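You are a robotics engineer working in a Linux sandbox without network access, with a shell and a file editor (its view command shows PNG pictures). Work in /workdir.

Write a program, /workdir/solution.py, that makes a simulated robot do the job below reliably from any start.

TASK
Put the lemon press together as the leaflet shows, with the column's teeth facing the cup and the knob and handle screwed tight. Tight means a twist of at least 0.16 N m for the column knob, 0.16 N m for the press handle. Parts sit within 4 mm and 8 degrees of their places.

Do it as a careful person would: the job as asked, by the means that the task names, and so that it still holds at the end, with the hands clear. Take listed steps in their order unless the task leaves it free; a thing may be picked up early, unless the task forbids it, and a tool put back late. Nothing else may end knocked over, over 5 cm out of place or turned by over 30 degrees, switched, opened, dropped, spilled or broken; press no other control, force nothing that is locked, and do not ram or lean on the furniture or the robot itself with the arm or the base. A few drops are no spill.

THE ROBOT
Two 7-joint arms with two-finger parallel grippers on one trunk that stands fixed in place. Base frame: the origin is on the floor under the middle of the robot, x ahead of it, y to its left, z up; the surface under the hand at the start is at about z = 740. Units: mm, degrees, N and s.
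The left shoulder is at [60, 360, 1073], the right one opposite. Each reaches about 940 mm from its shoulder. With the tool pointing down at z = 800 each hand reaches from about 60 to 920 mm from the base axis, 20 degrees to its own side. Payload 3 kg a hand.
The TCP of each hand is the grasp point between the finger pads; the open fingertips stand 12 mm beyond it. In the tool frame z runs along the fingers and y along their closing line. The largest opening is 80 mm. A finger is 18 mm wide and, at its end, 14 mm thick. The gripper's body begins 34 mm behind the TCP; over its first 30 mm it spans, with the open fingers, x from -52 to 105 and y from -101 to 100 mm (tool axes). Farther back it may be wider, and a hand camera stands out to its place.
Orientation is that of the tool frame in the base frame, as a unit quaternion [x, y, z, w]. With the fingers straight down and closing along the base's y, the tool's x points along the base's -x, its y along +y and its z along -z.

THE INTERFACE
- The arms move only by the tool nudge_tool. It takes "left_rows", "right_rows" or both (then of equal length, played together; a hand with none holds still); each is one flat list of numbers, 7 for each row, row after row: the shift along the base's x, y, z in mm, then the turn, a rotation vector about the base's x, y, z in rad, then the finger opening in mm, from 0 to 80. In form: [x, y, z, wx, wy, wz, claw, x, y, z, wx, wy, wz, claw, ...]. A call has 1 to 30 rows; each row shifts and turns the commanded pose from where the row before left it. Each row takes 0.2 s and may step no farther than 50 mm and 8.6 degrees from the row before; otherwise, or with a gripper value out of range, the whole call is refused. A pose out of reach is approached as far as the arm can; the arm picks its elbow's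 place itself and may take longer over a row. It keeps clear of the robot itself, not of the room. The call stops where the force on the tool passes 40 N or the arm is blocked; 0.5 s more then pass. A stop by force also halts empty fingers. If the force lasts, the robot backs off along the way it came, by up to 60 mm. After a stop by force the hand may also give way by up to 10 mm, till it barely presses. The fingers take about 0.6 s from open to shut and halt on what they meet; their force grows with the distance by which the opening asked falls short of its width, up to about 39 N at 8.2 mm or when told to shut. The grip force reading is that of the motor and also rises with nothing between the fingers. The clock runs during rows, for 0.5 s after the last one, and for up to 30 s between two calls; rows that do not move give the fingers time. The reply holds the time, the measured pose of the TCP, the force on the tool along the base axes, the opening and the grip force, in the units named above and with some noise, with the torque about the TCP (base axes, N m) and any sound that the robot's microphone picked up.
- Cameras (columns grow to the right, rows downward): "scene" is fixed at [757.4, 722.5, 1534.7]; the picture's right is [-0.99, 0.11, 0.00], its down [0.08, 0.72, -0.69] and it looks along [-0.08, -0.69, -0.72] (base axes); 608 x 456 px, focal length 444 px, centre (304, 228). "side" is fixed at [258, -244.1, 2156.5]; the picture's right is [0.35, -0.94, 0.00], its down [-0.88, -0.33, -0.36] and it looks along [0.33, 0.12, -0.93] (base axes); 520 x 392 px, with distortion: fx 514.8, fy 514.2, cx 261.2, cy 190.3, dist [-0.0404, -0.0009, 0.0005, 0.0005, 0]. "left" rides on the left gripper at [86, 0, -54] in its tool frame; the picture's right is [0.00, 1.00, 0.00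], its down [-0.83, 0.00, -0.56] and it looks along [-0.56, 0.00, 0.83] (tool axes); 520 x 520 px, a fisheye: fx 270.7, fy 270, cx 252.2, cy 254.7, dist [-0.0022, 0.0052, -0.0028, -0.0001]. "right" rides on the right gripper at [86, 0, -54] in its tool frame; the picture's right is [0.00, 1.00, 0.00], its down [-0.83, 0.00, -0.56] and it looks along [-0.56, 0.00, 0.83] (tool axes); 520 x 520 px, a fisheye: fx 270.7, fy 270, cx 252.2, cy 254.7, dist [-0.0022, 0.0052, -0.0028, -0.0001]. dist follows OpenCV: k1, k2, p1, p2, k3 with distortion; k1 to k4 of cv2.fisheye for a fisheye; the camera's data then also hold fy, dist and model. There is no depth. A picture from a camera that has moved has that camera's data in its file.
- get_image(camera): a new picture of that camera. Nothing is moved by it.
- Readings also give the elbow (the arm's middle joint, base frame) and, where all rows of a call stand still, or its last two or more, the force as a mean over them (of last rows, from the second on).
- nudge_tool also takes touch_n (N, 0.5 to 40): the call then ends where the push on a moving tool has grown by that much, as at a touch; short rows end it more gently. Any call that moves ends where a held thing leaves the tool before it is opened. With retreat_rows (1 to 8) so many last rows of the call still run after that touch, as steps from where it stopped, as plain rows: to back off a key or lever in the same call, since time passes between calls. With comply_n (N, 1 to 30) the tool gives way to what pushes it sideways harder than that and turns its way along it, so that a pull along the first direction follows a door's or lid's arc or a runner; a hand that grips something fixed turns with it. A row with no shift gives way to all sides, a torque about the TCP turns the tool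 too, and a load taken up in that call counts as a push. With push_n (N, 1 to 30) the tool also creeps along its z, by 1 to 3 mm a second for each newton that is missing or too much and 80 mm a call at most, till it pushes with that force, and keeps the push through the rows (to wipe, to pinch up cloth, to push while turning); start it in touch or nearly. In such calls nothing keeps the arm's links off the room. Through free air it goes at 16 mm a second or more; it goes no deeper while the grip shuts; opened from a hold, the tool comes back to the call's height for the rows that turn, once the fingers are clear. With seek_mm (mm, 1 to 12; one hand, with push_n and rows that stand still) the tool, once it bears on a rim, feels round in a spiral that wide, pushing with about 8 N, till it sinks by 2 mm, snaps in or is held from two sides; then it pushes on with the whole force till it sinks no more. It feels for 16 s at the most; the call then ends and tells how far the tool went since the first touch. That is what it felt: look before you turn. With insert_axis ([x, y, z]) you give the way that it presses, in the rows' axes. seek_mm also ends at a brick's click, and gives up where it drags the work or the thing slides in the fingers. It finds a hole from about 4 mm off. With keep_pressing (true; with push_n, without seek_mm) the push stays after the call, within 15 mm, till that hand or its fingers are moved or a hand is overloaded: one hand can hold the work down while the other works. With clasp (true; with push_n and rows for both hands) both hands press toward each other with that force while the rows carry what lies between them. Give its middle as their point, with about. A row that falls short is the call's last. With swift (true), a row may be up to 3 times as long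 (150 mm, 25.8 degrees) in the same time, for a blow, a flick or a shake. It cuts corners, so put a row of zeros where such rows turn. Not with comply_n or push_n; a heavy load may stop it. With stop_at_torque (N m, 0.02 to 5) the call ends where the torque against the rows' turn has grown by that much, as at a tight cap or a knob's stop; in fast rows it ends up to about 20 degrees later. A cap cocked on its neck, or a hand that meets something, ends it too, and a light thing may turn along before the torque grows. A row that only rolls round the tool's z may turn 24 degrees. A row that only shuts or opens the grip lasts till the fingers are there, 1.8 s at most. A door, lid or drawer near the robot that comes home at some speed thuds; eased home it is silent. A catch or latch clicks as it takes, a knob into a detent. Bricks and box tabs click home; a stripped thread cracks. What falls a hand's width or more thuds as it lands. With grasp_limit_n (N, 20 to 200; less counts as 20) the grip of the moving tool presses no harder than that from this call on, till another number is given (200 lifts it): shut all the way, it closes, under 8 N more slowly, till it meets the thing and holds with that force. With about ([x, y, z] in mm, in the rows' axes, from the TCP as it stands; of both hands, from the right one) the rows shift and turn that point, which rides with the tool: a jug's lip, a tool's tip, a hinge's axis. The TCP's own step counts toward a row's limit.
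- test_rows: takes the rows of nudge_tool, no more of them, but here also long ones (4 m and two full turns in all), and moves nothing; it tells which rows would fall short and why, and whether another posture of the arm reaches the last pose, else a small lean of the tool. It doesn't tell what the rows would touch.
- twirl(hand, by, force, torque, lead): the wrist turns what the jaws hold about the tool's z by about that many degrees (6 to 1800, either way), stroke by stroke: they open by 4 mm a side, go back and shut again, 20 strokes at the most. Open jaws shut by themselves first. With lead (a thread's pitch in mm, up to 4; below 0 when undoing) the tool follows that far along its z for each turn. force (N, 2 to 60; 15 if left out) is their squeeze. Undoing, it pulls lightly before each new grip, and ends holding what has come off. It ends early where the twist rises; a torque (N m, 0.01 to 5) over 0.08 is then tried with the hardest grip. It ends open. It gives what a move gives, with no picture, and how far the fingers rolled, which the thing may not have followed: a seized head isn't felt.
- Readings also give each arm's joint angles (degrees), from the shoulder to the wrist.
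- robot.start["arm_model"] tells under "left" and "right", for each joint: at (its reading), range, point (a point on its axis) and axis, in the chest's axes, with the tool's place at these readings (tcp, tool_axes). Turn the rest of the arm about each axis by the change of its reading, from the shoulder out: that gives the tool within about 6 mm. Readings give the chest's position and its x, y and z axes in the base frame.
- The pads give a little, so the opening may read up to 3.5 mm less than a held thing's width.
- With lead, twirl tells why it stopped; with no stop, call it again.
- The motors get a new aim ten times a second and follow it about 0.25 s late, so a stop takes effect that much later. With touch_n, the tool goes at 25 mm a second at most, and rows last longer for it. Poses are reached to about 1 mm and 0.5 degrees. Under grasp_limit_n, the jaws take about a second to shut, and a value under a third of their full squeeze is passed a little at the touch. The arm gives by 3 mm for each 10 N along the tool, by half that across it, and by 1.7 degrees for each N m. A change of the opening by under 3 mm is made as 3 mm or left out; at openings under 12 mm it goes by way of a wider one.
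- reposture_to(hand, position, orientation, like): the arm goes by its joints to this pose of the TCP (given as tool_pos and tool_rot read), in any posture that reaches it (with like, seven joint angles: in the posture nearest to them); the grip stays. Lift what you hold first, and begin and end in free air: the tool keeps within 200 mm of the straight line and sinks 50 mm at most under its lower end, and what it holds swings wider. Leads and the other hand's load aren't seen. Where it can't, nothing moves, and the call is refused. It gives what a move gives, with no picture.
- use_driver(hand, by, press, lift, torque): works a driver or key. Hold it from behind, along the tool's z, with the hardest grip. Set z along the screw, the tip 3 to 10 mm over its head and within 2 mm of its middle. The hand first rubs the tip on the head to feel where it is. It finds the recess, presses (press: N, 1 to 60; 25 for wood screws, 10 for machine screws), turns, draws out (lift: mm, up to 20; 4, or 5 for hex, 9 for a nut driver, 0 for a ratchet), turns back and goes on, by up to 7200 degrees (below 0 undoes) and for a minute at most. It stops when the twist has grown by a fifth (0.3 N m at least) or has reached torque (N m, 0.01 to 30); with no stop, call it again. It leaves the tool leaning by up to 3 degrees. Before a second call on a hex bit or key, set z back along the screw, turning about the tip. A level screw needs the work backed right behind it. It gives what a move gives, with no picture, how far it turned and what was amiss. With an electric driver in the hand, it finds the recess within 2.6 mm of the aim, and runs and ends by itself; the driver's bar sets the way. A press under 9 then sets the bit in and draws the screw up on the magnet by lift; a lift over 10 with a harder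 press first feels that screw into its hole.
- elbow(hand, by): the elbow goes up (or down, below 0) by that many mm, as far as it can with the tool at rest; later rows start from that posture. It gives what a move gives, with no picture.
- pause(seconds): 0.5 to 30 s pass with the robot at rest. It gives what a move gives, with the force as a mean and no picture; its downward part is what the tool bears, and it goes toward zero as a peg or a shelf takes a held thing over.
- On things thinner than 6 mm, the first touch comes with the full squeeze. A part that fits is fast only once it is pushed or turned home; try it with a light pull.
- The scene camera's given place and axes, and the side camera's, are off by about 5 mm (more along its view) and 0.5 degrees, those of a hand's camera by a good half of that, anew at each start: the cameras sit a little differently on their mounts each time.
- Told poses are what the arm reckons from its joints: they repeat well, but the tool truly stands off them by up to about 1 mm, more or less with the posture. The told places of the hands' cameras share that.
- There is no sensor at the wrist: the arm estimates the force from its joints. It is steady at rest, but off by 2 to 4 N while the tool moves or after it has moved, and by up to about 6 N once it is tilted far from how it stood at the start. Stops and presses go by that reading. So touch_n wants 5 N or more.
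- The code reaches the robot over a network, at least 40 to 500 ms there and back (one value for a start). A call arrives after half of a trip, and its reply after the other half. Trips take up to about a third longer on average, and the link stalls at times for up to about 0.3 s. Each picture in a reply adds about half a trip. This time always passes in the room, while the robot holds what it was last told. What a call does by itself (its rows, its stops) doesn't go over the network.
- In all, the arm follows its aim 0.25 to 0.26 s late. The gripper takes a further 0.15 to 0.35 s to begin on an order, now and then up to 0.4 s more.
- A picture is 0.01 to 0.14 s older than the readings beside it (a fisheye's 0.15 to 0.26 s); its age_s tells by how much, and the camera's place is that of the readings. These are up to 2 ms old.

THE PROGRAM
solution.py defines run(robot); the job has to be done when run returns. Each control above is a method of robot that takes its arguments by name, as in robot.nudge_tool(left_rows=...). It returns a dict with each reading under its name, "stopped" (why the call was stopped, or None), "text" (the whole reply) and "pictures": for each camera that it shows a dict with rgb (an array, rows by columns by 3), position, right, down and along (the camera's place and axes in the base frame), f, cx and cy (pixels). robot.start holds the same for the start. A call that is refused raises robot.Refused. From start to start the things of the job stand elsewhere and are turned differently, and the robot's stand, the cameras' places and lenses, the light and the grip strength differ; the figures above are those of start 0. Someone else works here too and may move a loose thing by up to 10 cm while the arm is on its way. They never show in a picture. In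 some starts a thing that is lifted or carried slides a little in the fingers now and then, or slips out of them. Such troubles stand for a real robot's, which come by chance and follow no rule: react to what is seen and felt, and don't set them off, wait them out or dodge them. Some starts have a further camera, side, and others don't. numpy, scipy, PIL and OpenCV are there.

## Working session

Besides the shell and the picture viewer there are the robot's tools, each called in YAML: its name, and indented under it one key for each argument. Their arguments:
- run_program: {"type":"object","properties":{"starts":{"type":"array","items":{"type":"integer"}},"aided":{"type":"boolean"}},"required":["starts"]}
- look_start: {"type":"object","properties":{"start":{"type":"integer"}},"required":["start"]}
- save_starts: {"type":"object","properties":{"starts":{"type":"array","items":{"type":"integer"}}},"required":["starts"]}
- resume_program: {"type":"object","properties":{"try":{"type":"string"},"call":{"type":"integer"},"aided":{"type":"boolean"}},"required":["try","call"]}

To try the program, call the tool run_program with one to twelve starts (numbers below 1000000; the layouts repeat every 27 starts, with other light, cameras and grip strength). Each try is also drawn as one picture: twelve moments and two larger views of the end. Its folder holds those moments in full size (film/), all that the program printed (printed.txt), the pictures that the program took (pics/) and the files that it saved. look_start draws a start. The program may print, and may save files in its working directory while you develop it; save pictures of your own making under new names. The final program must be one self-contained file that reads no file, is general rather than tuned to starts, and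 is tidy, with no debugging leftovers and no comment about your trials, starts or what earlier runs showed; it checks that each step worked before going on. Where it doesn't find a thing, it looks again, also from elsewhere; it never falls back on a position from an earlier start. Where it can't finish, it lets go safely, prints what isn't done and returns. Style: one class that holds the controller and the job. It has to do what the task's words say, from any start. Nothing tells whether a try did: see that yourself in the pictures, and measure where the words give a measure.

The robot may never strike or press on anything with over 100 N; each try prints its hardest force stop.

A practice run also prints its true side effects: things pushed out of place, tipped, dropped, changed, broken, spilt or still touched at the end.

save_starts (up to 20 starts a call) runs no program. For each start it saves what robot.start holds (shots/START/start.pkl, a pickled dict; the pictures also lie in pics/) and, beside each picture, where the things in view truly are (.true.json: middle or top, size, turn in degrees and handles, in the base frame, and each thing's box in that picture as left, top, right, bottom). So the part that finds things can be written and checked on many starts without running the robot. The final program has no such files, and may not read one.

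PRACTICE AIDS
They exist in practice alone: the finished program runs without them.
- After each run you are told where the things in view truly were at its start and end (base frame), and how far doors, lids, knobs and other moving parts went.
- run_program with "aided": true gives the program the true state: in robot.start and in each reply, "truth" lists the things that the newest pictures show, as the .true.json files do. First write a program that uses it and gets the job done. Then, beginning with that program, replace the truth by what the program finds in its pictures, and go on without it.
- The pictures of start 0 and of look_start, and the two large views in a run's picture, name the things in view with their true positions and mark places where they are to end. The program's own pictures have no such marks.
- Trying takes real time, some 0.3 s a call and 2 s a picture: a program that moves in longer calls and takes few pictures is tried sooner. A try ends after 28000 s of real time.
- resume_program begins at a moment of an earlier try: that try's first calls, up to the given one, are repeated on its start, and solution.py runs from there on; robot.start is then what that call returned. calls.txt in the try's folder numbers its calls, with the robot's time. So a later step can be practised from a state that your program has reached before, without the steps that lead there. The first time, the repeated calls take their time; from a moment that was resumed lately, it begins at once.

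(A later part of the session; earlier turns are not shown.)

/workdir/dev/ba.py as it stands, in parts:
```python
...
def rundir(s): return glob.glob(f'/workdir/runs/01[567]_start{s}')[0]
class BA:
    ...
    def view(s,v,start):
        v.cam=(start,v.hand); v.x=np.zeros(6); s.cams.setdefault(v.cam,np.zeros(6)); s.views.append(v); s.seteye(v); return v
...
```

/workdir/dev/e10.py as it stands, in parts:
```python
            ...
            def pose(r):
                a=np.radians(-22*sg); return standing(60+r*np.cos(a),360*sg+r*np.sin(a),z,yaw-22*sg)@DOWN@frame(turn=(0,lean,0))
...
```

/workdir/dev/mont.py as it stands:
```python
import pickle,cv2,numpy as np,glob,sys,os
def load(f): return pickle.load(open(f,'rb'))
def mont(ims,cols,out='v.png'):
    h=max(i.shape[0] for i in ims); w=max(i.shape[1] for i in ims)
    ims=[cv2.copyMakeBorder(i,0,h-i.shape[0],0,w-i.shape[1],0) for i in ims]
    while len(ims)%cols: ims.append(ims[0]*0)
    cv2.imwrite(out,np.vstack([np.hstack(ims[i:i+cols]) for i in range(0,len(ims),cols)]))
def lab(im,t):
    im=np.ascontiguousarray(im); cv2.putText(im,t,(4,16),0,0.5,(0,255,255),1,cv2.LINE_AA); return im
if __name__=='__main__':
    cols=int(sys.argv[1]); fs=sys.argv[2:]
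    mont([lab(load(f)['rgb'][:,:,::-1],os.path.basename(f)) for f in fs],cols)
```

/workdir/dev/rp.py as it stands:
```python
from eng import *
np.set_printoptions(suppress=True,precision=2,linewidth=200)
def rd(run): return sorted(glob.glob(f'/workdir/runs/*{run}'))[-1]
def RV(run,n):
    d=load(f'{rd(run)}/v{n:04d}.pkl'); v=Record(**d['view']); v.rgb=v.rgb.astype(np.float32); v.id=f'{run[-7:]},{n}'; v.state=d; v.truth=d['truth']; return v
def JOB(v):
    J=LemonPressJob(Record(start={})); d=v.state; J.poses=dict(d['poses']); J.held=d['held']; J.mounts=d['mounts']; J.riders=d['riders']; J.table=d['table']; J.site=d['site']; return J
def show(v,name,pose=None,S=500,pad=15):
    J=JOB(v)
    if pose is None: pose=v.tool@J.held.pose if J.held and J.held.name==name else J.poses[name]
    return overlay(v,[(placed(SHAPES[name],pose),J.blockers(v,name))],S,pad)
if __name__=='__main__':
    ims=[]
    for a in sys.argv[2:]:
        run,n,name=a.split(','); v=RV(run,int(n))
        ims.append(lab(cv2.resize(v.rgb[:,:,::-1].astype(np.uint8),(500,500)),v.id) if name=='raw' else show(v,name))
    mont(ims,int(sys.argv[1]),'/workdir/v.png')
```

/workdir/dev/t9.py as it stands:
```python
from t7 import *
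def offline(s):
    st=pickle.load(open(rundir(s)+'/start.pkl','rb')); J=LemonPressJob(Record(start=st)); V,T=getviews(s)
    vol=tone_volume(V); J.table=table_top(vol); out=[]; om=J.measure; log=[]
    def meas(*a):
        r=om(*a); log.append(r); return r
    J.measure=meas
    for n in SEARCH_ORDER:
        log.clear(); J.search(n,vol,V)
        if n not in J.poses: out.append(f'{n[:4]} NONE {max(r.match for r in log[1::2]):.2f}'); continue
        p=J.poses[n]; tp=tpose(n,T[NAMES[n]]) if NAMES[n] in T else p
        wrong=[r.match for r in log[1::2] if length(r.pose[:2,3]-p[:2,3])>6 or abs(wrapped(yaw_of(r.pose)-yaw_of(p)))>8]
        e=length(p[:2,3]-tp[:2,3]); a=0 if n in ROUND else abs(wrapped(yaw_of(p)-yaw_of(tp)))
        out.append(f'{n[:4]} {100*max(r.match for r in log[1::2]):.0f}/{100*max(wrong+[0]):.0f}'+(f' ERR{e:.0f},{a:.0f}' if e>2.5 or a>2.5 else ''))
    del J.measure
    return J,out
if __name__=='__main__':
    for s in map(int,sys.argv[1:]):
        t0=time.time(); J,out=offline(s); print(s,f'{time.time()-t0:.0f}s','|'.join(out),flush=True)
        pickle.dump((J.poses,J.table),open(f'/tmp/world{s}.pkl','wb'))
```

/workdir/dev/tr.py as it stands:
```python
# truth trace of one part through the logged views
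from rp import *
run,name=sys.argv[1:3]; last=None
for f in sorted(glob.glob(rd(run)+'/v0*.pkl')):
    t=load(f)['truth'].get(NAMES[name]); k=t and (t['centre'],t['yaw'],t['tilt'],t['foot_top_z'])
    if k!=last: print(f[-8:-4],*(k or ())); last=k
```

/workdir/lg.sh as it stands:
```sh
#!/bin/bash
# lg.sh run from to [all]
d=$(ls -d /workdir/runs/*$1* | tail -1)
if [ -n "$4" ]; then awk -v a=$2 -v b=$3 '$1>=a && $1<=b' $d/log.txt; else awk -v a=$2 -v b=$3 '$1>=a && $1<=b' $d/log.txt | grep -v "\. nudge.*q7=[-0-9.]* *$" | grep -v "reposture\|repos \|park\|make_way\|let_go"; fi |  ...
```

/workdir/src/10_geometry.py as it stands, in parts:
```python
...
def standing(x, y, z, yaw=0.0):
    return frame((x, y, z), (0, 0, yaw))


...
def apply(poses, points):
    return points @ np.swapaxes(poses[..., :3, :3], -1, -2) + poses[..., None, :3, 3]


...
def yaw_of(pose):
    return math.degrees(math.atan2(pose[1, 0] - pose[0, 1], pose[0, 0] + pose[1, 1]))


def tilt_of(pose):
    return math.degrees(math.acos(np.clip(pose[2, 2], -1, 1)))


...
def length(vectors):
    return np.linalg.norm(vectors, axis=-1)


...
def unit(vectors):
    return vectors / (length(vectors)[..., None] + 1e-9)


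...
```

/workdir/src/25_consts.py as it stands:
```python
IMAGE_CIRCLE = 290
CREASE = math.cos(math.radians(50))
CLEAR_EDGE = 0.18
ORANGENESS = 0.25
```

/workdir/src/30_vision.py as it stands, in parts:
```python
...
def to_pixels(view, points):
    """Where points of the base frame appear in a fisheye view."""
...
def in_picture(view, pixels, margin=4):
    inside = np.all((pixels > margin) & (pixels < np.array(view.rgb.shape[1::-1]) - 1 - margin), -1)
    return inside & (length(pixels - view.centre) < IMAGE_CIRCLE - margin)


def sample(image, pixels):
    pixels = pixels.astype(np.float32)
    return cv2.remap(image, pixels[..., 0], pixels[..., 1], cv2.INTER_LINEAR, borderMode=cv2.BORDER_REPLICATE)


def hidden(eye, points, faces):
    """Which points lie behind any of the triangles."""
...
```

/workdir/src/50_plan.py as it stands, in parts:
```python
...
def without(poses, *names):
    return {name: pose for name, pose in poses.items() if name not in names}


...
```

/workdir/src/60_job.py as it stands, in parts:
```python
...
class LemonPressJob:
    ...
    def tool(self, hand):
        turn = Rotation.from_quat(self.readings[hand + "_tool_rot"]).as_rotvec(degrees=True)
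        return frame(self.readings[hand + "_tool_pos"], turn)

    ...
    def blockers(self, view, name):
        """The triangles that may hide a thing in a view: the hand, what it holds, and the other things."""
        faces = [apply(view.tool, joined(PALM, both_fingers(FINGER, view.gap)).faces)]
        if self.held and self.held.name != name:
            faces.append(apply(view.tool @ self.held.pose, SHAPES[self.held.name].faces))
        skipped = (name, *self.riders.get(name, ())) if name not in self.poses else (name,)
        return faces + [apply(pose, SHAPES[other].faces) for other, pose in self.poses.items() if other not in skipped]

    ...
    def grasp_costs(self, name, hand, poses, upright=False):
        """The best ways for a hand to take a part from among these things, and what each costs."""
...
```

```bash
cd /workdir && for n in 71 191 368; do W=170 ./lg.sh 019_start30 $((n-4)) $((n+1)) all | grep -v " fit \|> \|< "; echo; done; W=170 ./lg.sh 021_start38 92 99 all | grep -v " fit \|> \|< "; grep -h "search cup" runs/021_start38/log.txt | cut -c1-40,100-220; cd dev; python3 tr.py 019_start30 funnel | head -8;  python3 tr.py 019_start30 arm | head -8
```

```text
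 67 124.7 . nudge l (658.4,459.2,779.4 y30.1 t0.3) g77.1 F[0.6, 0.0, 0.6] T[-0.18, -0.06, -0.02] q7=15.3 
 68 126.6 . nudge l (658.9,459.1,779.8 y30.1 t0.4) g54.1 F[0.0, 0.2, 0.9] T[-0.25, -0.1, -0.04] q7=15.3 
 69 128.4 . nudge l (658.9,459.5,801.9 y30.1 t0.4) g54.1 F[-0.7, -0.5, -0.8] T[-0.15, -0.2, -0.17] q7=15.6 
 70 128.4 locate_held [v70] = True inhand [-0.6 -0.1 39.4] world(659.3,459.5,762.5 y0.0 t0.7) ERR(0.6,0.6,0.2 y-132) truetilt 0 z762.0
 71 130.4 . nudge l (659.0,459.5,819.3 y30.1 t0.4) g44.2 F[0.2, 1.1, -0.5] T[-0.27, 0.0, -0.15] q7=15.9 STOP row 2 (left hand): the held thing left the tool; the commande
 72 134.4 . nudge l (640.6,105.1,819.1 y-9.8 t0.3) g0.0 F[-0.1, -0.1, 1.0] T[-0.11, 0.13, -0.06] q7=16.4 

 187 308.0 . nudge l (653.2,287.2,754.6 y-37.6 t0.6) g10.2 F[0.0, -1.1, -0.4] T[-0.03, -0.03, -0.04] q7=-29.9 
 188 309.9 . nudge l (653.4,286.9,776.7 y-37.6 t0.7) g10.2 F[0.0, -0.5, -3.5] T[-0.34, 0.05, -0.23] q7=-30.2 
 189 309.9 locate_held [v189] = True inhand [61. 75.3 14.2] world(651.1,383.6,762.0 y22.9 t1.1) ERR(1.0,0.5,-0.4 y-1) truetilt 0 z762.0
 190 313.1 . nudge l (653.1,287.0,975.2 y-37.6 t0.4) g10.2 F[0.7, -0.1, -2.2] T[-0.34, 0.12, -0.1] q7=-30.3 
 191 314.8 . nudge l (639.5,248.2,976.2 y-70.7 t0.3) g0.0 F[-0.4, 0.5, 1.2] T[-0.14, 0.03, -0.06] q7=-58.5 STOP row 5 (left hand): the held thing left the tool; the comma
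 192 316.0 . nudge l (639.3,248.3,982.2 y-70.7 t0.3) g0.0 F[0.1, 0.2, -0.3] T[-0.18, -0.01, -0.2] q7=-58.5 

 364 574.5 . nudge l (826.6,180.0,772.8 y-60.1 t0.2) g57.3 F[0.6, -0.9, 0.8] T[-0.08, -0.07, -0.04] q7=-44.3 
 365 575.7 . nudge l (825.8,179.7,771.6 y-60.1 t0.3) g57.3 F[0.4, -0.4, 0.0] T[-0.13, -0.11, 0.01] q7=-44.5 
 366 576.9 . nudge l (826.5,180.7,773.8 y-60.1 t0.3) g57.3 F[0.7, -0.4, -0.4] T[-0.15, -0.1, -0.01] q7=-44.6 
 367 578.6 . nudge l (826.4,180.8,773.5 y-60.1 t0.1) g34.6 F[0.8, 0.4, 0.4] T[-0.21, -0.06, -0.01] q7=-44.4 
 368 580.3 . nudge l (826.7,180.9,795.8 y-60.1 t0.2) g24.6 F[0.5, -0.7, -0.6] T[-0.19, -0.05, -0.06] q7=-44.4 STOP row 5 (left hand): the held thing left the tool; the co
 369 580.3 locate_held [v369] = True inhand [ 1.1 1.2 33.5] world(827.3,182.4,762.3 y-0.0 t1.5) ERR(0.4,-0.0,23.4 y74) truetilt 0 z740.0

 92 186.5 . nudge l (725.3,501.2,780.5 y0.0 t0.2) g76.8/0 F[0.0, 0.4, 0.2] T[0.01, 0.05, 0.01] q7=-20.9 {'touch_n': 8} 
 93 188.4 . nudge l (725.3,501.1,780.4 y0.0 t0.2) g55.0/44 F[-0.2, 0.5, 0.2] T[0.01, 0.03, 0.01] q7=-20.9 
 94 190.2 . nudge l (724.9,501.2,802.3 y0.0 t0.2) g55.0/44 F[-1.2, -1.0, -2.0] T[0.21, -0.03, 0.0] q7=-20.6 
 95 190.2 locate_held [v95] = True inhand [ 0.5 0.1 39.1] world(724.3,501.2,763.2 y-0.1 t0.2) ERR(0.4,0.1,1.1 y-86) truetilt 0 z762.0
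 98 192.9 . nudge l (724.8,500.8,926.5 y0.0 t0.2) g19.5/0 F[-1.2, -0.2, 0.9] T[0.11, -0.1, 0.14] q7=-19.1 STOP row 6 (left hand): the held thing left the tool; the comman
 99 198.8 . nudge l (724.3,500.8,994.0 y0.0 t0.2) g0.0/34 F[-1.2, -0.2, 0.3] T[0.2, 0.0, 0.01] q7=-17.8 
  20   25.4   search cup arr [v4 v6 v8 vRR(-0.8,0.1,-0.1 y-86) truetilt 0 z740.0
 130  244.5   search cup arr [v114 v116 .0 t0.0) ERR(1.4,-1.7,12.0 y-90) truetilt 89 z728.0
 156  289.3   search cup arr [v140 v142 0.0 t0.0) ERR(1.4,-1.6,12.0 y-90) truetilt 89 z728.0
 182  332.8   search cup arr [v166 v168 0.0 t0.0) ERR(1.0,-2.5,12.0 y-90) truetilt 89 z728.0
 208  377.2   search cup arr [v192 v194 0.0 t0.0) ERR(1.5,-2.1,12.0 y-90) truetilt 89 z728.0
 234  421.1   search cup arr [v218 v220 .0 t0.0) ERR(1.0,-2.0,12.0 y-90) truetilt 89 z728.0
0005 [719.0, -317.0, 764.0] -50.0 0 [740.0, 788.0]
0280 [720.0, -318.0, 786.0] -50.0 0 [762.0, 810.0]
0283 [679.0, 43.0, 999.0] -99.0 8 [966.0, 1031.0]
0285 [581.0, 58.0, 999.0] -99.0 8 [966.0, 1032.0]
0288 [631.0, 51.0, 893.0] -100.0 8 [861.0, 926.0]
0295 [630.0, 45.0, 836.0] -99.0 2 [810.0, 861.0]
0005 [623.0, 293.0, 753.0] 25.0 0 [740.0, 766.0]
0073 [670.0, 338.0, 753.0] 22.0 0 [740.0, 766.0]
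0189 [669.0, 338.0, 775.0] 24.0 0 [762.0, 788.0]
0194 [685.0, 289.0, 753.0] -4.0 0 [740.0, 766.0]
0238 [683.0, 289.0, 775.0] -3.0 0 [762.0, 788.0]
0241 [636.0, 100.0, 975.0] -99.0 1 [960.0, 989.0]
0244 [669.0, 6.0, 981.0] -99.0 1 [967.0, 995.0]
0246 [653.0, 53.0, 982.0] -99.0 1 [968.0, 996.0]
```

```bash
cd /workdir/dev && export OMP_NUM_THREADS=1 && cat t11.py t12.py; cd ..; grep "hindr\|search spring\|> add_part\|> set_aside" runs/021_start29/log.txt | cut -c1-60,100-220 | tail -8; cat runs/021_start29/printed.txt | head -5
```

```text
from t9 import *
np.seterr(invalid='ignore')
def d(pl): return '--' if not pl else f"{pl.hand[0]}{np.degrees(np.arccos(-pl.hold[2,2])):.0f}:{pl.cost:.0f}"
class Sim(LemonPressJob):
    def feasible(s,plans): return plans[0] if plans else None
    def put_down(s,plan,base=None):
        s.out.append((plan.name[:3]+' ' if base else f'[{plan.name}>{plan.goal[0,3]:.0f},{plan.goal[1,3]:.0f},{yaw_of(plan.goal):.0f}]')+d(plan))
        for r in s.riders.values(): r.pop(plan.name,None)
        s.poses[plan.name]=s.poses['foot']@PARTS[plan.name].seat if base else plan.goal; return True
    def park(s,h): pass
for s in map(int,sys.argv[1:]):
    st=pickle.load(open(rundir(s)+'/start.pkl','rb')); J=Sim(Record(start=st,Refused=KeyboardInterrupt)); J.poses,T=pickle.load(open(f'/tmp/world{s}.pkl','rb')); J.out=[]
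    i,j=np.nonzero(T); T[i.min():i.max()+1,j.min():j.max()+1]=True; J.table=T
    t0=time.time(); J.run(); print(s,f'{time.time()-t0:.0f}s','|'.join(J.out),flush=True)
from t9 import *
np.seterr(invalid='ignore')
ims=[]
for s in map(int,sys.argv[1:]):
    st=pickle.load(open(rundir(s)+'/start.pkl','rb')); J=LemonPressJob(Record(start=st)); J.poses,J.table=pickle.load(open(f'/tmp/world{s}.pkl','rb'))
    H=J.obstacles(J.poses); im=cv2.applyColorMap((np.clip(H-730,0,220)/220*255).astype(np.uint8),cv2.COLORMAP_TURBO); im[H==0]=255
    im=cv2.resize(im,None,fx=2,fy=2,interpolation=0); px=lambda p:(int((p[1]+660)/2),int((p[0]-500)/2))
    for h in HANDS: cv2.circle(im,px(SHOULDERS[h]),390,(150,150,150),1)
    bad=[]
    for n in PARTS:
        c=min([np.inf]+[x for h in HANDS for x in J.grasp_costs(n,h,J.poses)[1][:1]])
        cv2.putText(im,f'{n[:3]}{c:.0f}',px(J.poses[n][:2,3]+[-22,-25]),0,.45,(0,0,255) if c>5 else (0,0,0),1,cv2.LINE_AA)
    ims.append(lab(im,str(s)))
mont(ims,3,'/workdir/v.png')
  20   23.6   search spring arr [v4 v6 v8 v10 v14 v16 v18 v2 ERR(-0.0,-1.7,1.5 y-30) truetilt 0 z740.0
  50  102.6     hindrances spring dict = [] 
  50  102.6   > set_aside spring
  74  141.8   search spring arr [v58 v60 v62 v64 v68 v70 v720.0) ERR(-0.3,-1.7,1.5 y-36) truetilt 0 z740.0
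  76  150.5     hindrances spring dict = None 
Stopped: the spring is out of reach. Not fitted: cup, column, arm, funnel, strainer, spring, head, knob, handle.
calls 76 wall 281s put:spring left c=False
```

```bash
cd /workdir/dev && export OMP_NUM_THREADS=1 && ls /tmp/world*.pkl | wc -l; python3 - <<'E'
from rp import *
v=RV('021_start29',72); J=JOB(v); J.poses['spring']=standing(935,121,740)
for n in J.poses: print(n,J.poses[n][:2,3].round(),round(yaw_of(J.poses[n])))
pickle.dump((J.poses,J.table),open('/tmp/world99.pkl','wb'))
E
sed -i "s/pickle.load(open(rundir(s)+'\/start.pkl','rb'))/pickle.load(open(rundir(s%27)+'\/start.pkl','rb'))/" t11.py t12.py; python3 t12.py 99 7 22 2
```

```text
27
leaflet [ 974. -353.] -88
block [789. 232.] -80
column [783. 266.] 10
handle [795. 193.] -80
arm [588. 198.] 118
head [ 685. -206.] -97
strainer [ 774. -225.] 0
funnel [ 720. -374.] -80
cup [720. 400.] 0
knob [ 653. -114.] 0
foot [679. 109.] -20
spring [935. 121.] 0
```

View /workdir/v.png

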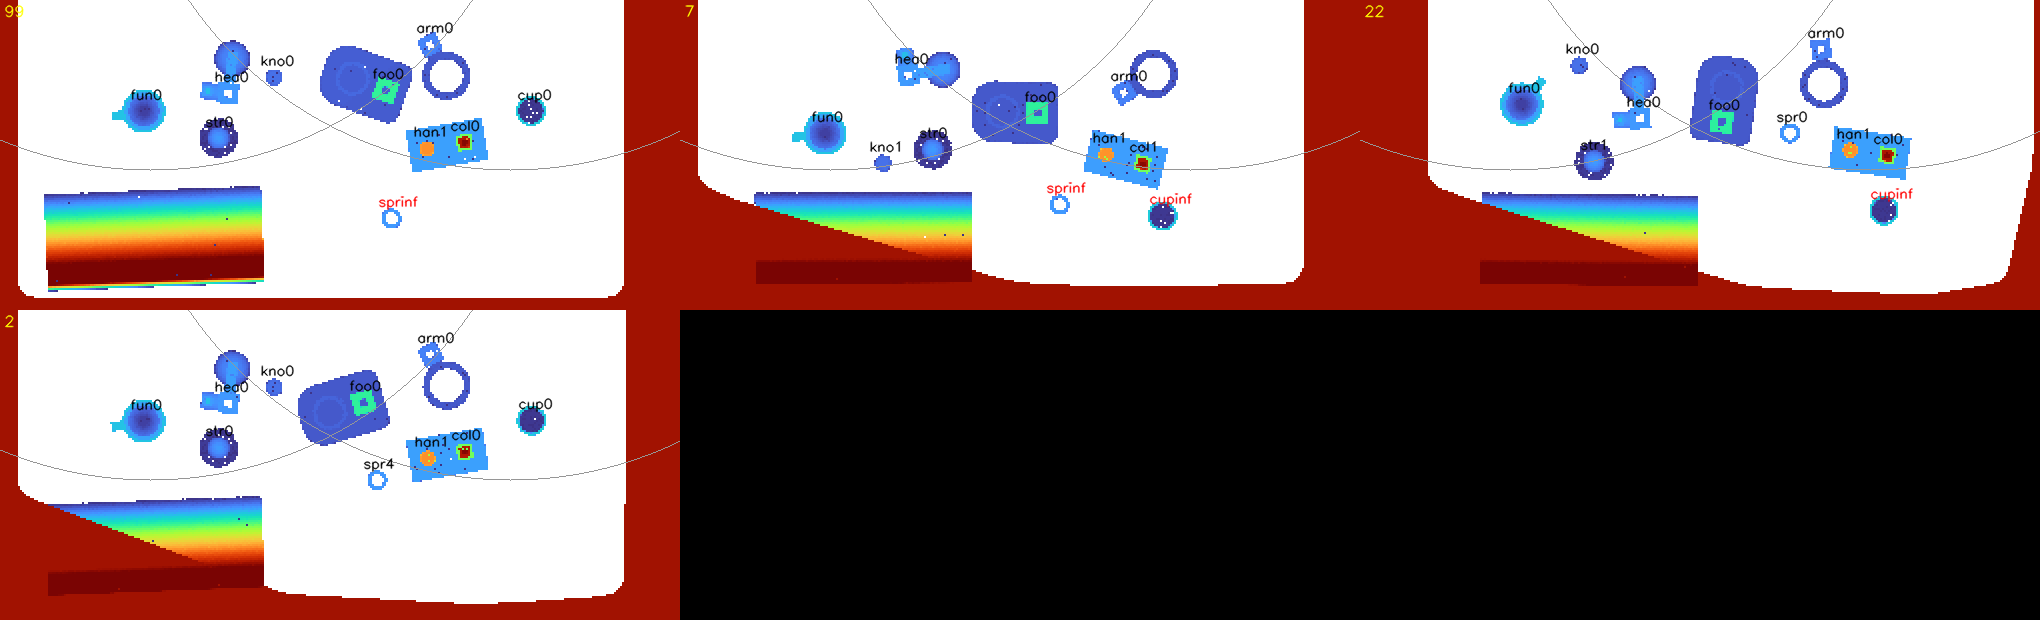

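```bash
cd /workdir/dev && export OMP_NUM_THREADS=1 && cat > z8.py <<'E'
from t9 import *
np.seterr(invalid='ignore')
def job(s):
    st=pickle.load(open(rundir(s%27)+'/start.pkl','rb')); J=LemonPressJob(Record(start=st)); J.poses,T=pickle.load(open(f'/tmp/world{s}.pkl','rb'))
    i,j=np.nonzero(T); T[i.min():i.max()+1,j.min():j.max()+1]=True; J.table=T; return J
for s in range(27):
    J=job(s); o=[]
    for n in PARTS:
        p=J.poses[n]@PARTS[n].holds; d=min(length(p[:,:3,3]-SHOULDERS[h]).min() for h in HANDS)
        if d>880: o.append(f'{n} {J.poses[n][:2,3].round()} {d:.0f}')
    if o: print(s,o)
for s,n in ((7,'spring'),(7,'cup'),(22,'cup')):
    J=job(s)
    for rem in ((),('handle',),('column',),('handle','column'),('foot',),('foot','handle'),('foot','handle','column'),('foot','handle','column','block')):
        h,c=J.grasp_costs(n,'left',without(J.poses,*rem)); print(s,n,rem,len(c),c[:2].round(1),[round(tilt_of(x@DOWN)) for x in h[:2]])
E
python3 z8.py
```

```text
0 ['column [921. 131.] 903', 'handle [889.  63.] 902']
4 ['strainer [883. 116.] 913']
6 ['handle [897.  86.] 902']
7 ['cup [930. 303.] 920', 'spring [907.  97.] 936']
10 ['foot [875. 133.] 890']
11 ['strainer [904. 132.] 928']
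12 ['cup [891. 206.] 894', 'spring [870. -10.] 932']
13 ['cup [914. 213.] 915']
14 ['strainer [901. 183.] 913']
15 ['foot [869. 132.] 886']
17 ['spring [907. 201.] 913']
18 ['spring [920. 313.] 912']
19 ['strainer [896. 123.] 922', 'spring [905. 280.] 900']
22 ['cup [919. 386.] 908']
23 ['column [921. 230.] 884', 'handle [945. 159.] 929']
24 ['column [930. 265.] 888', 'handle [941. 191.] 919']
26 ['spring [903. 192.] 910']
7 spring () 0 [] []
7 spring ('handle',) 0 [] []
7 spring ('column',) 0 [] []
7 spring ('handle', 'column') 0 [] []
7 spring ('foot',) 0 [] []
7 spring ('foot', 'handle') 2 [5.7 6.6] [48, 48]
7 spring ('foot', 'handle', 'column') 2 [5.7 6.6] [48, 48]
7 spring ('foot', 'handle', 'column', 'block') 2 [5.  5.9] [48, 48]
7 cup () 0 [] []
7 cup ('handle',) 0 [] []
7 cup ('column',) 3 [4.9 6.2] [36, 36]
7 cup ('handle', 'column') 5 [4.9 6.2] [36, 36]
7 cup ('foot',) 0 [] []
7 cup ('foot', 'handle') 0 [] []
7 cup ('foot', 'handle', 'column') 5 [4.9 6.2] [36, 36]
7 cup ('foot', 'handle', 'column', 'block') 11 [3.4 3.4] [36, 48]
22 cup () 0 [] []
22 cup ('handle',) 0 [] []
22 cup ('column',) 1 [7.8] [36]
22 cup ('handle', 'column') 9 [3.8 4.3] [36, 24]
22 cup ('foot',) 0 [] []
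22 cup ('foot', 'handle') 0 [] []
22 cup ('foot', 'handle', 'column') 9 [3.8 4.3] [36, 24]
22 cup ('foot', 'handle', 'column', 'block') 20 [2.4 2.5] [36, 36]
```

```bash
cd /workdir && cat > solution.py <<'E'
import numpy as np
def run(robot):
    def see(tag):
        r=robot.get_image(camera='right'); T={t['name']:t for t in r['truth']}
        print(tag,(T['column knob']['yaw']-T['toothed column']['yaw'])%360,T['column knob']['foot_top_z'],T['strainer cone']['yaw'],T['strainer cone']['tilt'])
    for i in range(4):
        r=robot.twirl(hand='right',by=1200,force=15,torque=.22,lead=1.25)
        if r['stopped']: print(r['stopped']); break
    see('twirled')
    robot.nudge_tool(right_rows=[0]*7); robot.nudge_tool(right_rows=[0,0,0,0,0,-.035,0]*25); robot.nudge_tool(right_rows=[0]*6+[39]); see('tight')
    for i in range(4):
        r=robot.twirl(hand='right',by=-1200,force=60,lead=-1.25); print(r['stopped'],[l for l in r['text'].split('\n') if ':' not in l or 'roll' in l],r['right_tool_pos'],r['right_finger_gap']); see('undo')
        if r['right_finger_gap']<33: break
    robot.nudge_tool(right_rows=[0,0,5,0,0,0,0]*4); see('lift')
E
```

```text
(no output)
```

resume_program:
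  try: "021_start40"
  call: 352
  aided: true

```text
start 40: the program ran to its end; ended at 908 s after 16 calls; force stops 0; side effects: press knob is still touched; picture: runs/027_start40/film.png
truly, at the start (base frame, mm): press foot middle [704.0, 13.0, 776.0], turned 98.0 degrees; juice cup middle [915.0, 216.0, 766.0], turned 153.0 degrees; toothed column middle [789.0, 272.0, 847.0], turned -8.0 degrees; ring arm middle [649.0, 204.0, 753.0], turned -18.0 degrees; juice funnel middle [657.0, -393.0, 764.0], turned -101.0 degrees; strainer cone middle [783.0, -132.0, 758.0], turned 9.0 degrees; return spring middle [731.0, 373.0, 758.0], turned -38.0 degrees; press head middle [657.0, -215.0, 763.0], turned 176.0 degrees; column knob middle [793.0, -287.0, 750.0], turned -90.0 degrees; press handle middle [778.0, 198.0, 833.0], turned -98.0 degrees; press leaflet middle [970.0, -272.0, 873.0], turned -92.0 degrees; drying block middle [784.0, 237.0, 764.0], turned -98.0 degrees
truly, at the end (base frame, mm): press foot middle [656.0, 30.0, 776.0], turned -100.0 degrees; juice cup middle [633.0, 35.0, 778.0], turned 174.0 degrees; toothed column middle [700.0, 22.0, 853.0], turned -100.0 degrees; ring arm middle [652.0, 31.0, 848.0], turned -100.0 degrees; juice funnel middle [635.0, 24.0, 836.0], turned -78.0 degrees; strainer cone middle [633.0, 35.0, 834.0], turned -148.0 degrees; return spring middle [699.0, 22.0, 880.0], turned -54.0 degrees; press head middle [656.0, 21.0, 920.0], turned -100.0 degrees; column knob middle [699.0, 22.0, 985.0], turned -10.0 degrees; press handle middle [630.0, 351.0, 797.0], turned -90.0 degrees; drying block middle [784.0, 237.0, 764.0], turned -98.0 degrees; press leaflet middle [970.0, -272.0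, 873.0], turned -92.0 degrees
the twist at the wrist rose to the torque asked for
twirled 31.0 [942.0, 962.0] -148.0 178
tight 30.0 [942.0, 962.0] -150.0 178
None ['fingers rolled: -961.0'] [698.9, 21.5, 963.6] 43.4
undo 270.0 [945.0, 966.0] -148.0 178
None ['fingers rolled: -720.0'] [699.3, 21.3, 965.2] 44.5
undo 270.0 [948.0, 968.0] -148.0 178
it has come off its thread and is still held ['fingers rolled: -540.0'] [698.4, 21.5, 973.2] 28.3
undo 90.0 [955.0, 976.0] -148.0 178
lift 90.0 [975.0, 996.0] -148.0 178
```

```bash
cd /workdir && cat > solution.py <<'E'
import numpy as np
def run(robot):
    last=[None]
    def see(tag):
        r=robot.get_image(camera='right'); T={t['name']:t for t in r['truth']}; s,f=T['strainer cone'],T['juice funnel']
        k=np.array([s['yaw']-f['yaw'],s['tilt'],f['yaw']-T['ring arm']['yaw']])
        if last[0] is None or abs(k-last[0]).max()>2: print(tag,k,np.array(s['centre'])-f['centre']); last[0]=k
        return s['tilt']>10
    see('start')
    for i in range(14):
        robot.twirl(hand='right',by=720,force=15,torque=.3,lead=1.25)
        if see(f'free{i}'): return
        robot.twirl(hand='right',by=-600,force=15,lead=-1.25)
        if see(f'undo{i}'): return
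    for i in range(20):
        r=robot.twirl(hand='right',by=900,force=15,torque=.22,lead=1.25)
        if see(f'stop{i}'): return
        robot.twirl(hand='right',by=-100,force=60,lead=-1.25)
        if see(f'loosen{i}'): return
E
```

```text
(no output)
```

resume_program:
  try: "021_start40"
  call: 352
  aided: true

```text
start 40: the program ran to its end; ended at 1672 s after 137 calls; force stops 0; side effects: press knob is still touched; picture: runs/028_start40/film.png
truly, at the start (base frame, mm): press foot middle [704.0, 13.0, 776.0], turned 98.0 degrees; juice cup middle [915.0, 216.0, 766.0], turned 153.0 degrees; toothed column middle [789.0, 272.0, 847.0], turned -8.0 degrees; ring arm middle [649.0, 204.0, 753.0], turned -18.0 degrees; juice funnel middle [657.0, -393.0, 764.0], turned -101.0 degrees; strainer cone middle [783.0, -132.0, 758.0], turned 9.0 degrees; return spring middle [731.0, 373.0, 758.0], turned -38.0 degrees; press head middle [657.0, -215.0, 763.0], turned 176.0 degrees; column knob middle [793.0, -287.0, 750.0], turned -90.0 degrees; press handle middle [778.0, 198.0, 833.0], turned -98.0 degrees; press leaflet middle [970.0, -272.0, 873.0], turned -92.0 degrees; drying block middle [784.0, 237.0, 764.0], turned -98.0 degrees
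truly, at the end (base frame, mm): press foot middle [656.0, 30.0, 776.0], turned -100.0 degrees; juice cup middle [633.0, 35.0, 778.0], turned 174.0 degrees; toothed column middle [700.0, 23.0, 853.0], turned -100.0 degrees; ring arm middle [652.0, 31.0, 848.0], turned -100.0 degrees; juice funnel middle [629.0, 25.0, 836.0], turned -99.0 degrees; strainer cone middle [630.0, 35.0, 867.0], turned 30.0 degrees; return spring middle [700.0, 23.0, 880.0], turned -62.0 degrees; press head middle [656.0, 20.0, 920.0], turned -100.0 degrees; column knob middle [699.0, 23.0, 954.0], turned -142.0 degrees; press handle middle [630.0, 351.0, 797.0], turned -90.0 degrees; drying block middle [784.0, 237.0, 764.0], turned -98.0 degrees; press leaflet middle [970.0, -272.0, 873.0], turned -92.0 degrees
start [130.   2.   0.] [ 1. 10. 31.]
```

```bash
cd /workdir && awk '/twirl/{printf "%.0f ", $2-p} {p=$2}' runs/028_start40/calls.txt; echo; awk '/twirl/{printf "%.0f ", $2-p} {p=$2}' runs/027_start40/calls.txt
```

```text
51 40 43 52 43 40 45 42 43 55 44 41 44 41 44 54 43 40 44 41 43 53 24 2 2 2 2 2 2 2 2 2 2 2 2 2 2 2 2 2 2 2 2 2 2 2 2 2 2 2 2 2 2 2 2 2 2 2 2 2 2 2 2 2 2 2 2 2 
63 63 36 76 64 47 
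```

```bash
cd /workdir && cat > solution.py <<'E'
import numpy as np
def run(robot):
    last=[None]
    def see(tag):
        r=robot.get_image(camera='right'); T={t['name']:t for t in r['truth']}; s,f=T['strainer cone'],T['juice funnel']
        k=np.array([s['yaw']-f['yaw'],s['tilt'],f['yaw']-T['ring arm']['yaw']])
        if last[0] is None or abs(k-last[0]).max()>2: print(tag,k,np.array(s['centre'])-f['centre']); last[0]=k
        return s['tilt']>10
    see('start')
    robot.twirl(hand='right',by=1800,force=15,torque=.3,lead=1.25)
    see('run in'); o=[]
    for i in range(24):
        r=robot.twirl(hand='right',by=900,force=15,torque=.22,lead=1.25); o.append(str(r['stopped'])[4:7]+str(r.get('fingers rolled')))
        if see(f'stop{i}'): break
        q=r['right_joint angles'][6]; a=np.radians(70+7*(i%5))
        robot.nudge_tool(right_rows=[0,0,0,0,0,np.radians(q-75)/10,44]*10)
        robot.nudge_tool(right_rows=[0]*7); robot.nudge_tool(right_rows=[0,0,0,0,0,a/15,0]*15); robot.nudge_tool(right_rows=[0]*6+[44])
        if see(f'loosen{i}'): break
    print(*o)
E
```

```text
(no output)
```

resume_program:
  try: "021_start40"
  call: 352
  aided: true

```text
start 40: the program ran to its end; ended at 1309 s after 171 calls; force stops 0; side effects: none; picture: runs/029_start40/film.png
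truly, at the start (base frame, mm): press foot middle [704.0, 13.0, 776.0], turned 98.0 degrees; juice cup middle [915.0, 216.0, 766.0], turned 153.0 degrees; toothed column middle [789.0, 272.0, 847.0], turned -8.0 degrees; ring arm middle [649.0, 204.0, 753.0], turned -18.0 degrees; juice funnel middle [657.0, -393.0, 764.0], turned -101.0 degrees; strainer cone middle [783.0, -132.0, 758.0], turned 9.0 degrees; return spring middle [731.0, 373.0, 758.0], turned -38.0 degrees; press head middle [657.0, -215.0, 763.0], turned 176.0 degrees; column knob middle [793.0, -287.0, 750.0], turned -90.0 degrees; press handle middle [778.0, 198.0, 833.0], turned -98.0 degrees; press leaflet middle [970.0, -272.0, 873.0], turned -92.0 degrees; drying block middle [784.0, 237.0, 764.0], turned -98.0 degrees
truly, at the end (base frame, mm): press foot middle [657.0, 30.0, 776.0], turned -100.0 degrees; juice cup middle [633.0, 34.0, 778.0], turned 174.0 degrees; toothed column middle [700.0, 22.0, 853.0], turned -100.0 degrees; ring arm middle [652.0, 30.0, 848.0], turned -100.0 degrees; juice funnel middle [630.0, 23.0, 836.0], turned -100.0 degrees; strainer cone middle [632.0, 34.0, 867.0], turned 35.0 degrees; return spring middle [701.0, 22.0, 880.0], turned -58.0 degrees; press head middle [656.0, 20.0, 920.0], turned -100.0 degrees; column knob middle [700.0, 22.0, 953.0], turned 30.0 degrees; press handle middle [630.0, 351.0, 797.0], turned -90.0 degrees; drying block middle [784.0, 237.0, 764.0], turned -98.0 degrees; press leaflet middle [970.0, -272.0, 873.0], turned -92.0 degrees
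start [130.   2.   0.] [ 1. 10. 31.]
stop2 [123.   2.   1.] [ 1. 12. 31.]
stop7 [135.   2.   0.] [ 0. 11. 31.]
stop15 [151.   2.   4.] [ 1. 11. 31.]
stop18 [154.   1.   0.] [ 0. 12. 31.]
stop23 [135.   2.   0.] [ 2. 11. 31.]
900.0 twi367.0 twi64.0 twi64.0 twi83.0 twi86.0 twi63.0 twi65.0 twi64.0 twi83.0 twi93.0 twi63.0 twi64.0 twi65.0 twi83.0 twi93.0 twi104.0 twi64.0 twi64.0 twi83.0 twi93.0 twi104.0 twi64.0 twi64.0
```

```bash
cd /workdir && cat > solution.py <<'E'
import numpy as np
def run(robot):
    last=[None]
    def see(tag):
        r=robot.get_image(camera='right'); T={t['name']:t for t in r['truth']}; s,f=T['strainer cone'],T['juice funnel']
        k=np.array([s['yaw']-f['yaw'],s['tilt'],f['yaw']-T['ring arm']['yaw']])
        if last[0] is None or abs(k-last[0]).max()>3: print(tag,k,np.array(s['centre'])-f['centre']); last[0]=k
        return s['tilt']>10
    def turn(a,gap,step=4):
        n=int(np.ceil(abs(a)/step)); return robot.nudge_tool(right_rows=[0,0,0,0,0,-np.radians(a)/n,gap]*n)
    see('start')
    for i in range(2): robot.twirl(hand='right',by=900,force=15,torque=.3,lead=1.25)
    see('run in'); turn(-60,44,15)
    for i in range(4):
        print('dry',[turn(20,44)['right_torque'][2] for k in range(6)]); turn(-120,44,15)
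    for i in range(26):
        robot.nudge_tool(right_rows=[0]*7)
        t=[turn(20,0)['right_torque'][2] for k in range(6)]
        if i<8: print(i,t)
        turn(-2 if i<5 else -50,0); robot.nudge_tool(right_rows=[0]*6+[44]); turn(-118 if i<5 else -70,44,15)
        if see(f'stroke{i}'): break
    for i in range(2):
        print('dry',[turn(20,44)['right_torque'][2] for k in range(6)]); turn(-120,44,15)
E
```

```text
(no output)
```

resume_program:
  try: "021_start40"
  call: 352
  aided: true

```text
start 40: the program ran to its end; ended at 1210 s after 333 calls; force stops 0; side effects: none; picture: runs/030_start40/film.png
truly, at the start (base frame, mm): press foot middle [704.0, 13.0, 776.0], turned 98.0 degrees; juice cup middle [915.0, 216.0, 766.0], turned 153.0 degrees; toothed column middle [789.0, 272.0, 847.0], turned -8.0 degrees; ring arm middle [649.0, 204.0, 753.0], turned -18.0 degrees; juice funnel middle [657.0, -393.0, 764.0], turned -101.0 degrees; strainer cone middle [783.0, -132.0, 758.0], turned 9.0 degrees; return spring middle [731.0, 373.0, 758.0], turned -38.0 degrees; press head middle [657.0, -215.0, 763.0], turned 176.0 degrees; column knob middle [793.0, -287.0, 750.0], turned -90.0 degrees; press handle middle [778.0, 198.0, 833.0], turned -98.0 degrees; press leaflet middle [970.0, -272.0, 873.0], turned -92.0 degrees; drying block middle [784.0, 237.0, 764.0], turned -98.0 degrees
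truly, at the end (base frame, mm): press foot middle [656.0, 30.0, 776.0], turned -100.0 degrees; juice cup middle [633.0, 34.0, 778.0], turned 174.0 degrees; toothed column middle [700.0, 22.0, 853.0], turned -100.0 degrees; ring arm middle [652.0, 30.0, 848.0], turned -100.0 degrees; juice funnel middle [629.0, 22.0, 836.0], turned -100.0 degrees; strainer cone middle [629.0, 33.0, 867.0], turned 34.0 degrees; return spring middle [700.0, 22.0, 880.0], turned -61.0 degrees; press head middle [656.0, 19.0, 920.0], turned -100.0 degrees; column knob middle [699.0, 21.0, 952.0], turned -26.0 degrees; press handle middle [630.0, 351.0, 797.0], turned -90.0 degrees; drying block middle [784.0, 237.0, 764.0], turned -98.0 degrees; press leaflet middle [970.0, -272.0, 873.0], turned -92.0 degrees
start [130.   2.   0.] [ 1. 10. 31.]
dry [0.08, -0.03, -0.12, 0.1, 0.11, -0.02]
dry [0.04, 0.02, 0.04, 0.12, 0.16, 0.03]
dry [0.18, 0.02, 0.07, 0.09, 0.02, 0.03]
dry [0.14, 0.08, 0.06, 0.03, 0.09, 0.0]
0 [-0.01, 0.02, 0.01, 0.04, 0.13, -0.05]
1 [-0.09, 0.09, -0.17, 0.08, -0.07, 0.11]
2 [0.12, -0.05, 0.01, 0.04, 0.0, 0.29]
3 [0.56, 0.21, 0.32, 0.42, 0.51, 0.47]
4 [0.42, 0.31, 0.23, 0.36, 0.55, 0.34]
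5 [0.43, 0.3, 0.44, 0.4, 0.7, 0.4]
6 [0.23, 0.14, 0.32, 0.35, 0.64, 0.47]
7 [0.04, 0.2, 0.45, 0.42, 0.72, 0.38]
stroke11 [134.   2.   0.] [ 0. 11. 31.]
dry [0.0, 0.07, -0.07, -0.04, -0.02, -0.02]
dry [0.14, 0.02, 0.0, -0.02, -0.06, 0.03]
```

```bash
cd /workdir/dev && export OMP_NUM_THREADS=1 && cat > z9.py <<'E'
from rp import *
H=np.arange(0,190,0.25)
def prof(v,pose,turn,off=0):
    side=pose@standing(0,0,0,turn); pts=apply(side,np.c_[0*H+off,0*H-9,H])
    return sample(v.rgb,to_pixels(v,pts)[None])[0].mean(-1),dot(unit(v.eye[:3,3]-pts),-side[:3,1])
rows=[]
for run in ('021_start33','021_start40','021_start35'):
    k=0
    for f in sorted(glob.glob(rd(run)+'/v0*.pkl')):
        v=RV(run,int(f[-8:-4])); J=JOB(v)
        if 'column' not in J.poses or 'arm' in J.riders['foot']: continue
        P=J.poses['column']; p,c=prof(v,P,0); d=length(v.eye[:3,3]-apply(P,np.array([[0,0,140.]]))[0])
        if c[560]<0.45 or d>260 or k>3: continue
        k+=1
        xs=np.arange(-14,14,.25); pts=apply(P,np.stack(np.broadcast_arrays(xs[:,None],-9,H[None]),-1)); im=sample(v.rgb,to_pixels(v,pts))
        rows.append(lab(np.ascontiguousarray(im[:,:,::-1]).astype(np.uint8),v.id))
        m=(H>100)&(H<180); q=p[m]-cv2.GaussianBlur(p[m][None],(0,0),20)[0]
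        pit=np.arange(3,9,.05); a=np.array([abs(np.mean(q*np.exp(2j*np.pi*H[m]/x))) for x in pit])/p[m].mean(); print(v.id,round(d),round(c[560],2),pit[a.argmax()].round(2),a.max().round(3))
cv2.imwrite('/workdir/v.png',np.vstack(rows[:9]))
E
python3 z9.py
```

```text
start33,118 170 0.86 8.35 0.008
start33,126 179 0.81 8.15 0.009
start33,129 229 0.65 5.8 0.125
start33,131 211 0.71 6.0 0.063
start40,26 257 1.0 8.7 0.02
start40,34 256 1.0 7.0 0.01
start40,37 215 0.87 6.65 0.292
start40,53 251 0.82 8.8 0.284
```

View /workdir/v.png

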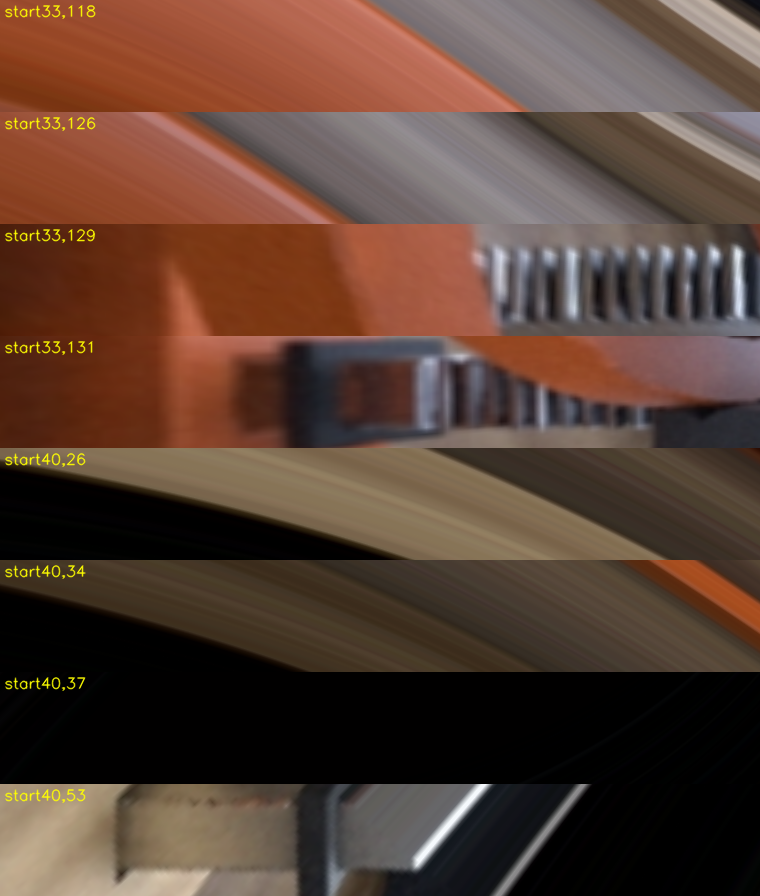

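```bash
cd /workdir/dev && export OMP_NUM_THREADS=1 && cat >> ../src/30_vision.py <<'E'


def stripes(view, side, blockers):
    """How strongly one side of the column shows teeth (the side to -y of this pose); NaN if the view cannot tell."""
    heights = np.arange(108, 168, 0.5)
    points = apply(side, np.c_[0 * heights, 0 * heights - 9.5, heights])
    pixels = to_pixels(view, points)
    seen = in_picture(view, pixels) & ~hidden(view.eye[:3, 3], points, np.concatenate(blockers))
    facing = dot(unit(view.eye[:3, 3] - points[0]), -side[:3, 1])
    if not seen.all() or facing < 0.35 or length(pixels[-1] - pixels[0]) < 36:
        return np.nan
    light = np.log(sample(view.rgb, pixels[None])[0].mean(-1) + 20)
    window = np.hanning(len(light))
    return 2 * abs(np.mean((light - light @ window / window.sum()) * window * np.exp(2j * np.pi * heights / TOOTH_PITCH)))
E
echo "TOOTH_PITCH = 6.0" >> ../src/25_consts.py
cat > z9.py <<'E'
from rp import *
import eng
R={0:[],1:[]}; fr=[]
for d in sorted(glob.glob('/workdir/runs/02[01]_*')):
    run=d.split('/')[-1]; o=[]
    for f in sorted(glob.glob(d+'/v0*.pkl')):
        v=RV(run,int(f[-8:-4])); J=JOB(v)
        if 'arm' in J.riders['foot']: break
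        held=J.held and J.held.name=='column'
        if 'column' not in J.poses and not held: continue
        P=v.tool@J.held.pose if held else J.poses['column']; B=J.blockers(v,'column')
        s=[stripes(v,P@standing(0,0,0,t),B) for t in SQUARE]
        if np.isfinite(s[0]):
            R[0].append(s[0]); o.append(f'{v.id.split(",")[1]}{"h" if held else ""}:{s[0]:.2f}'); z=[]
            for p in (5.6,5.8,6,6.2,6.4): eng.TOOTH_PITCH=p; z.append(stripes(v,P,B))
            eng.TOOTH_PITCH=6; fr.append(z)
        R[1]+=[x for x in s[1:] if np.isfinite(x)]
    print(run,*o)
print(np.mean(fr,0).round(3)); print(len(R[0]),np.percentile(R[0],[0,5,25,50,100]).round(3).tolist(),len(R[1]),np.percentile(R[1],[50,90,99,100]).round(3).tolist())
E
python3 z9.py
```

```text
020_start27
020_start28
020_start30
020_start31
021_start29
021_start32
021_start33
021_start35
021_start36
021_start37 76:0.05
021_start38
021_start39 120:0.17
021_start40
021_start41
021_start42
021_start43
[0.09 0.11 0.11 0.1  0.08]
2 [0.053, 0.059, 0.083, 0.112, 0.17] 94 [0.001, 0.004, 0.006, 0.008]
```

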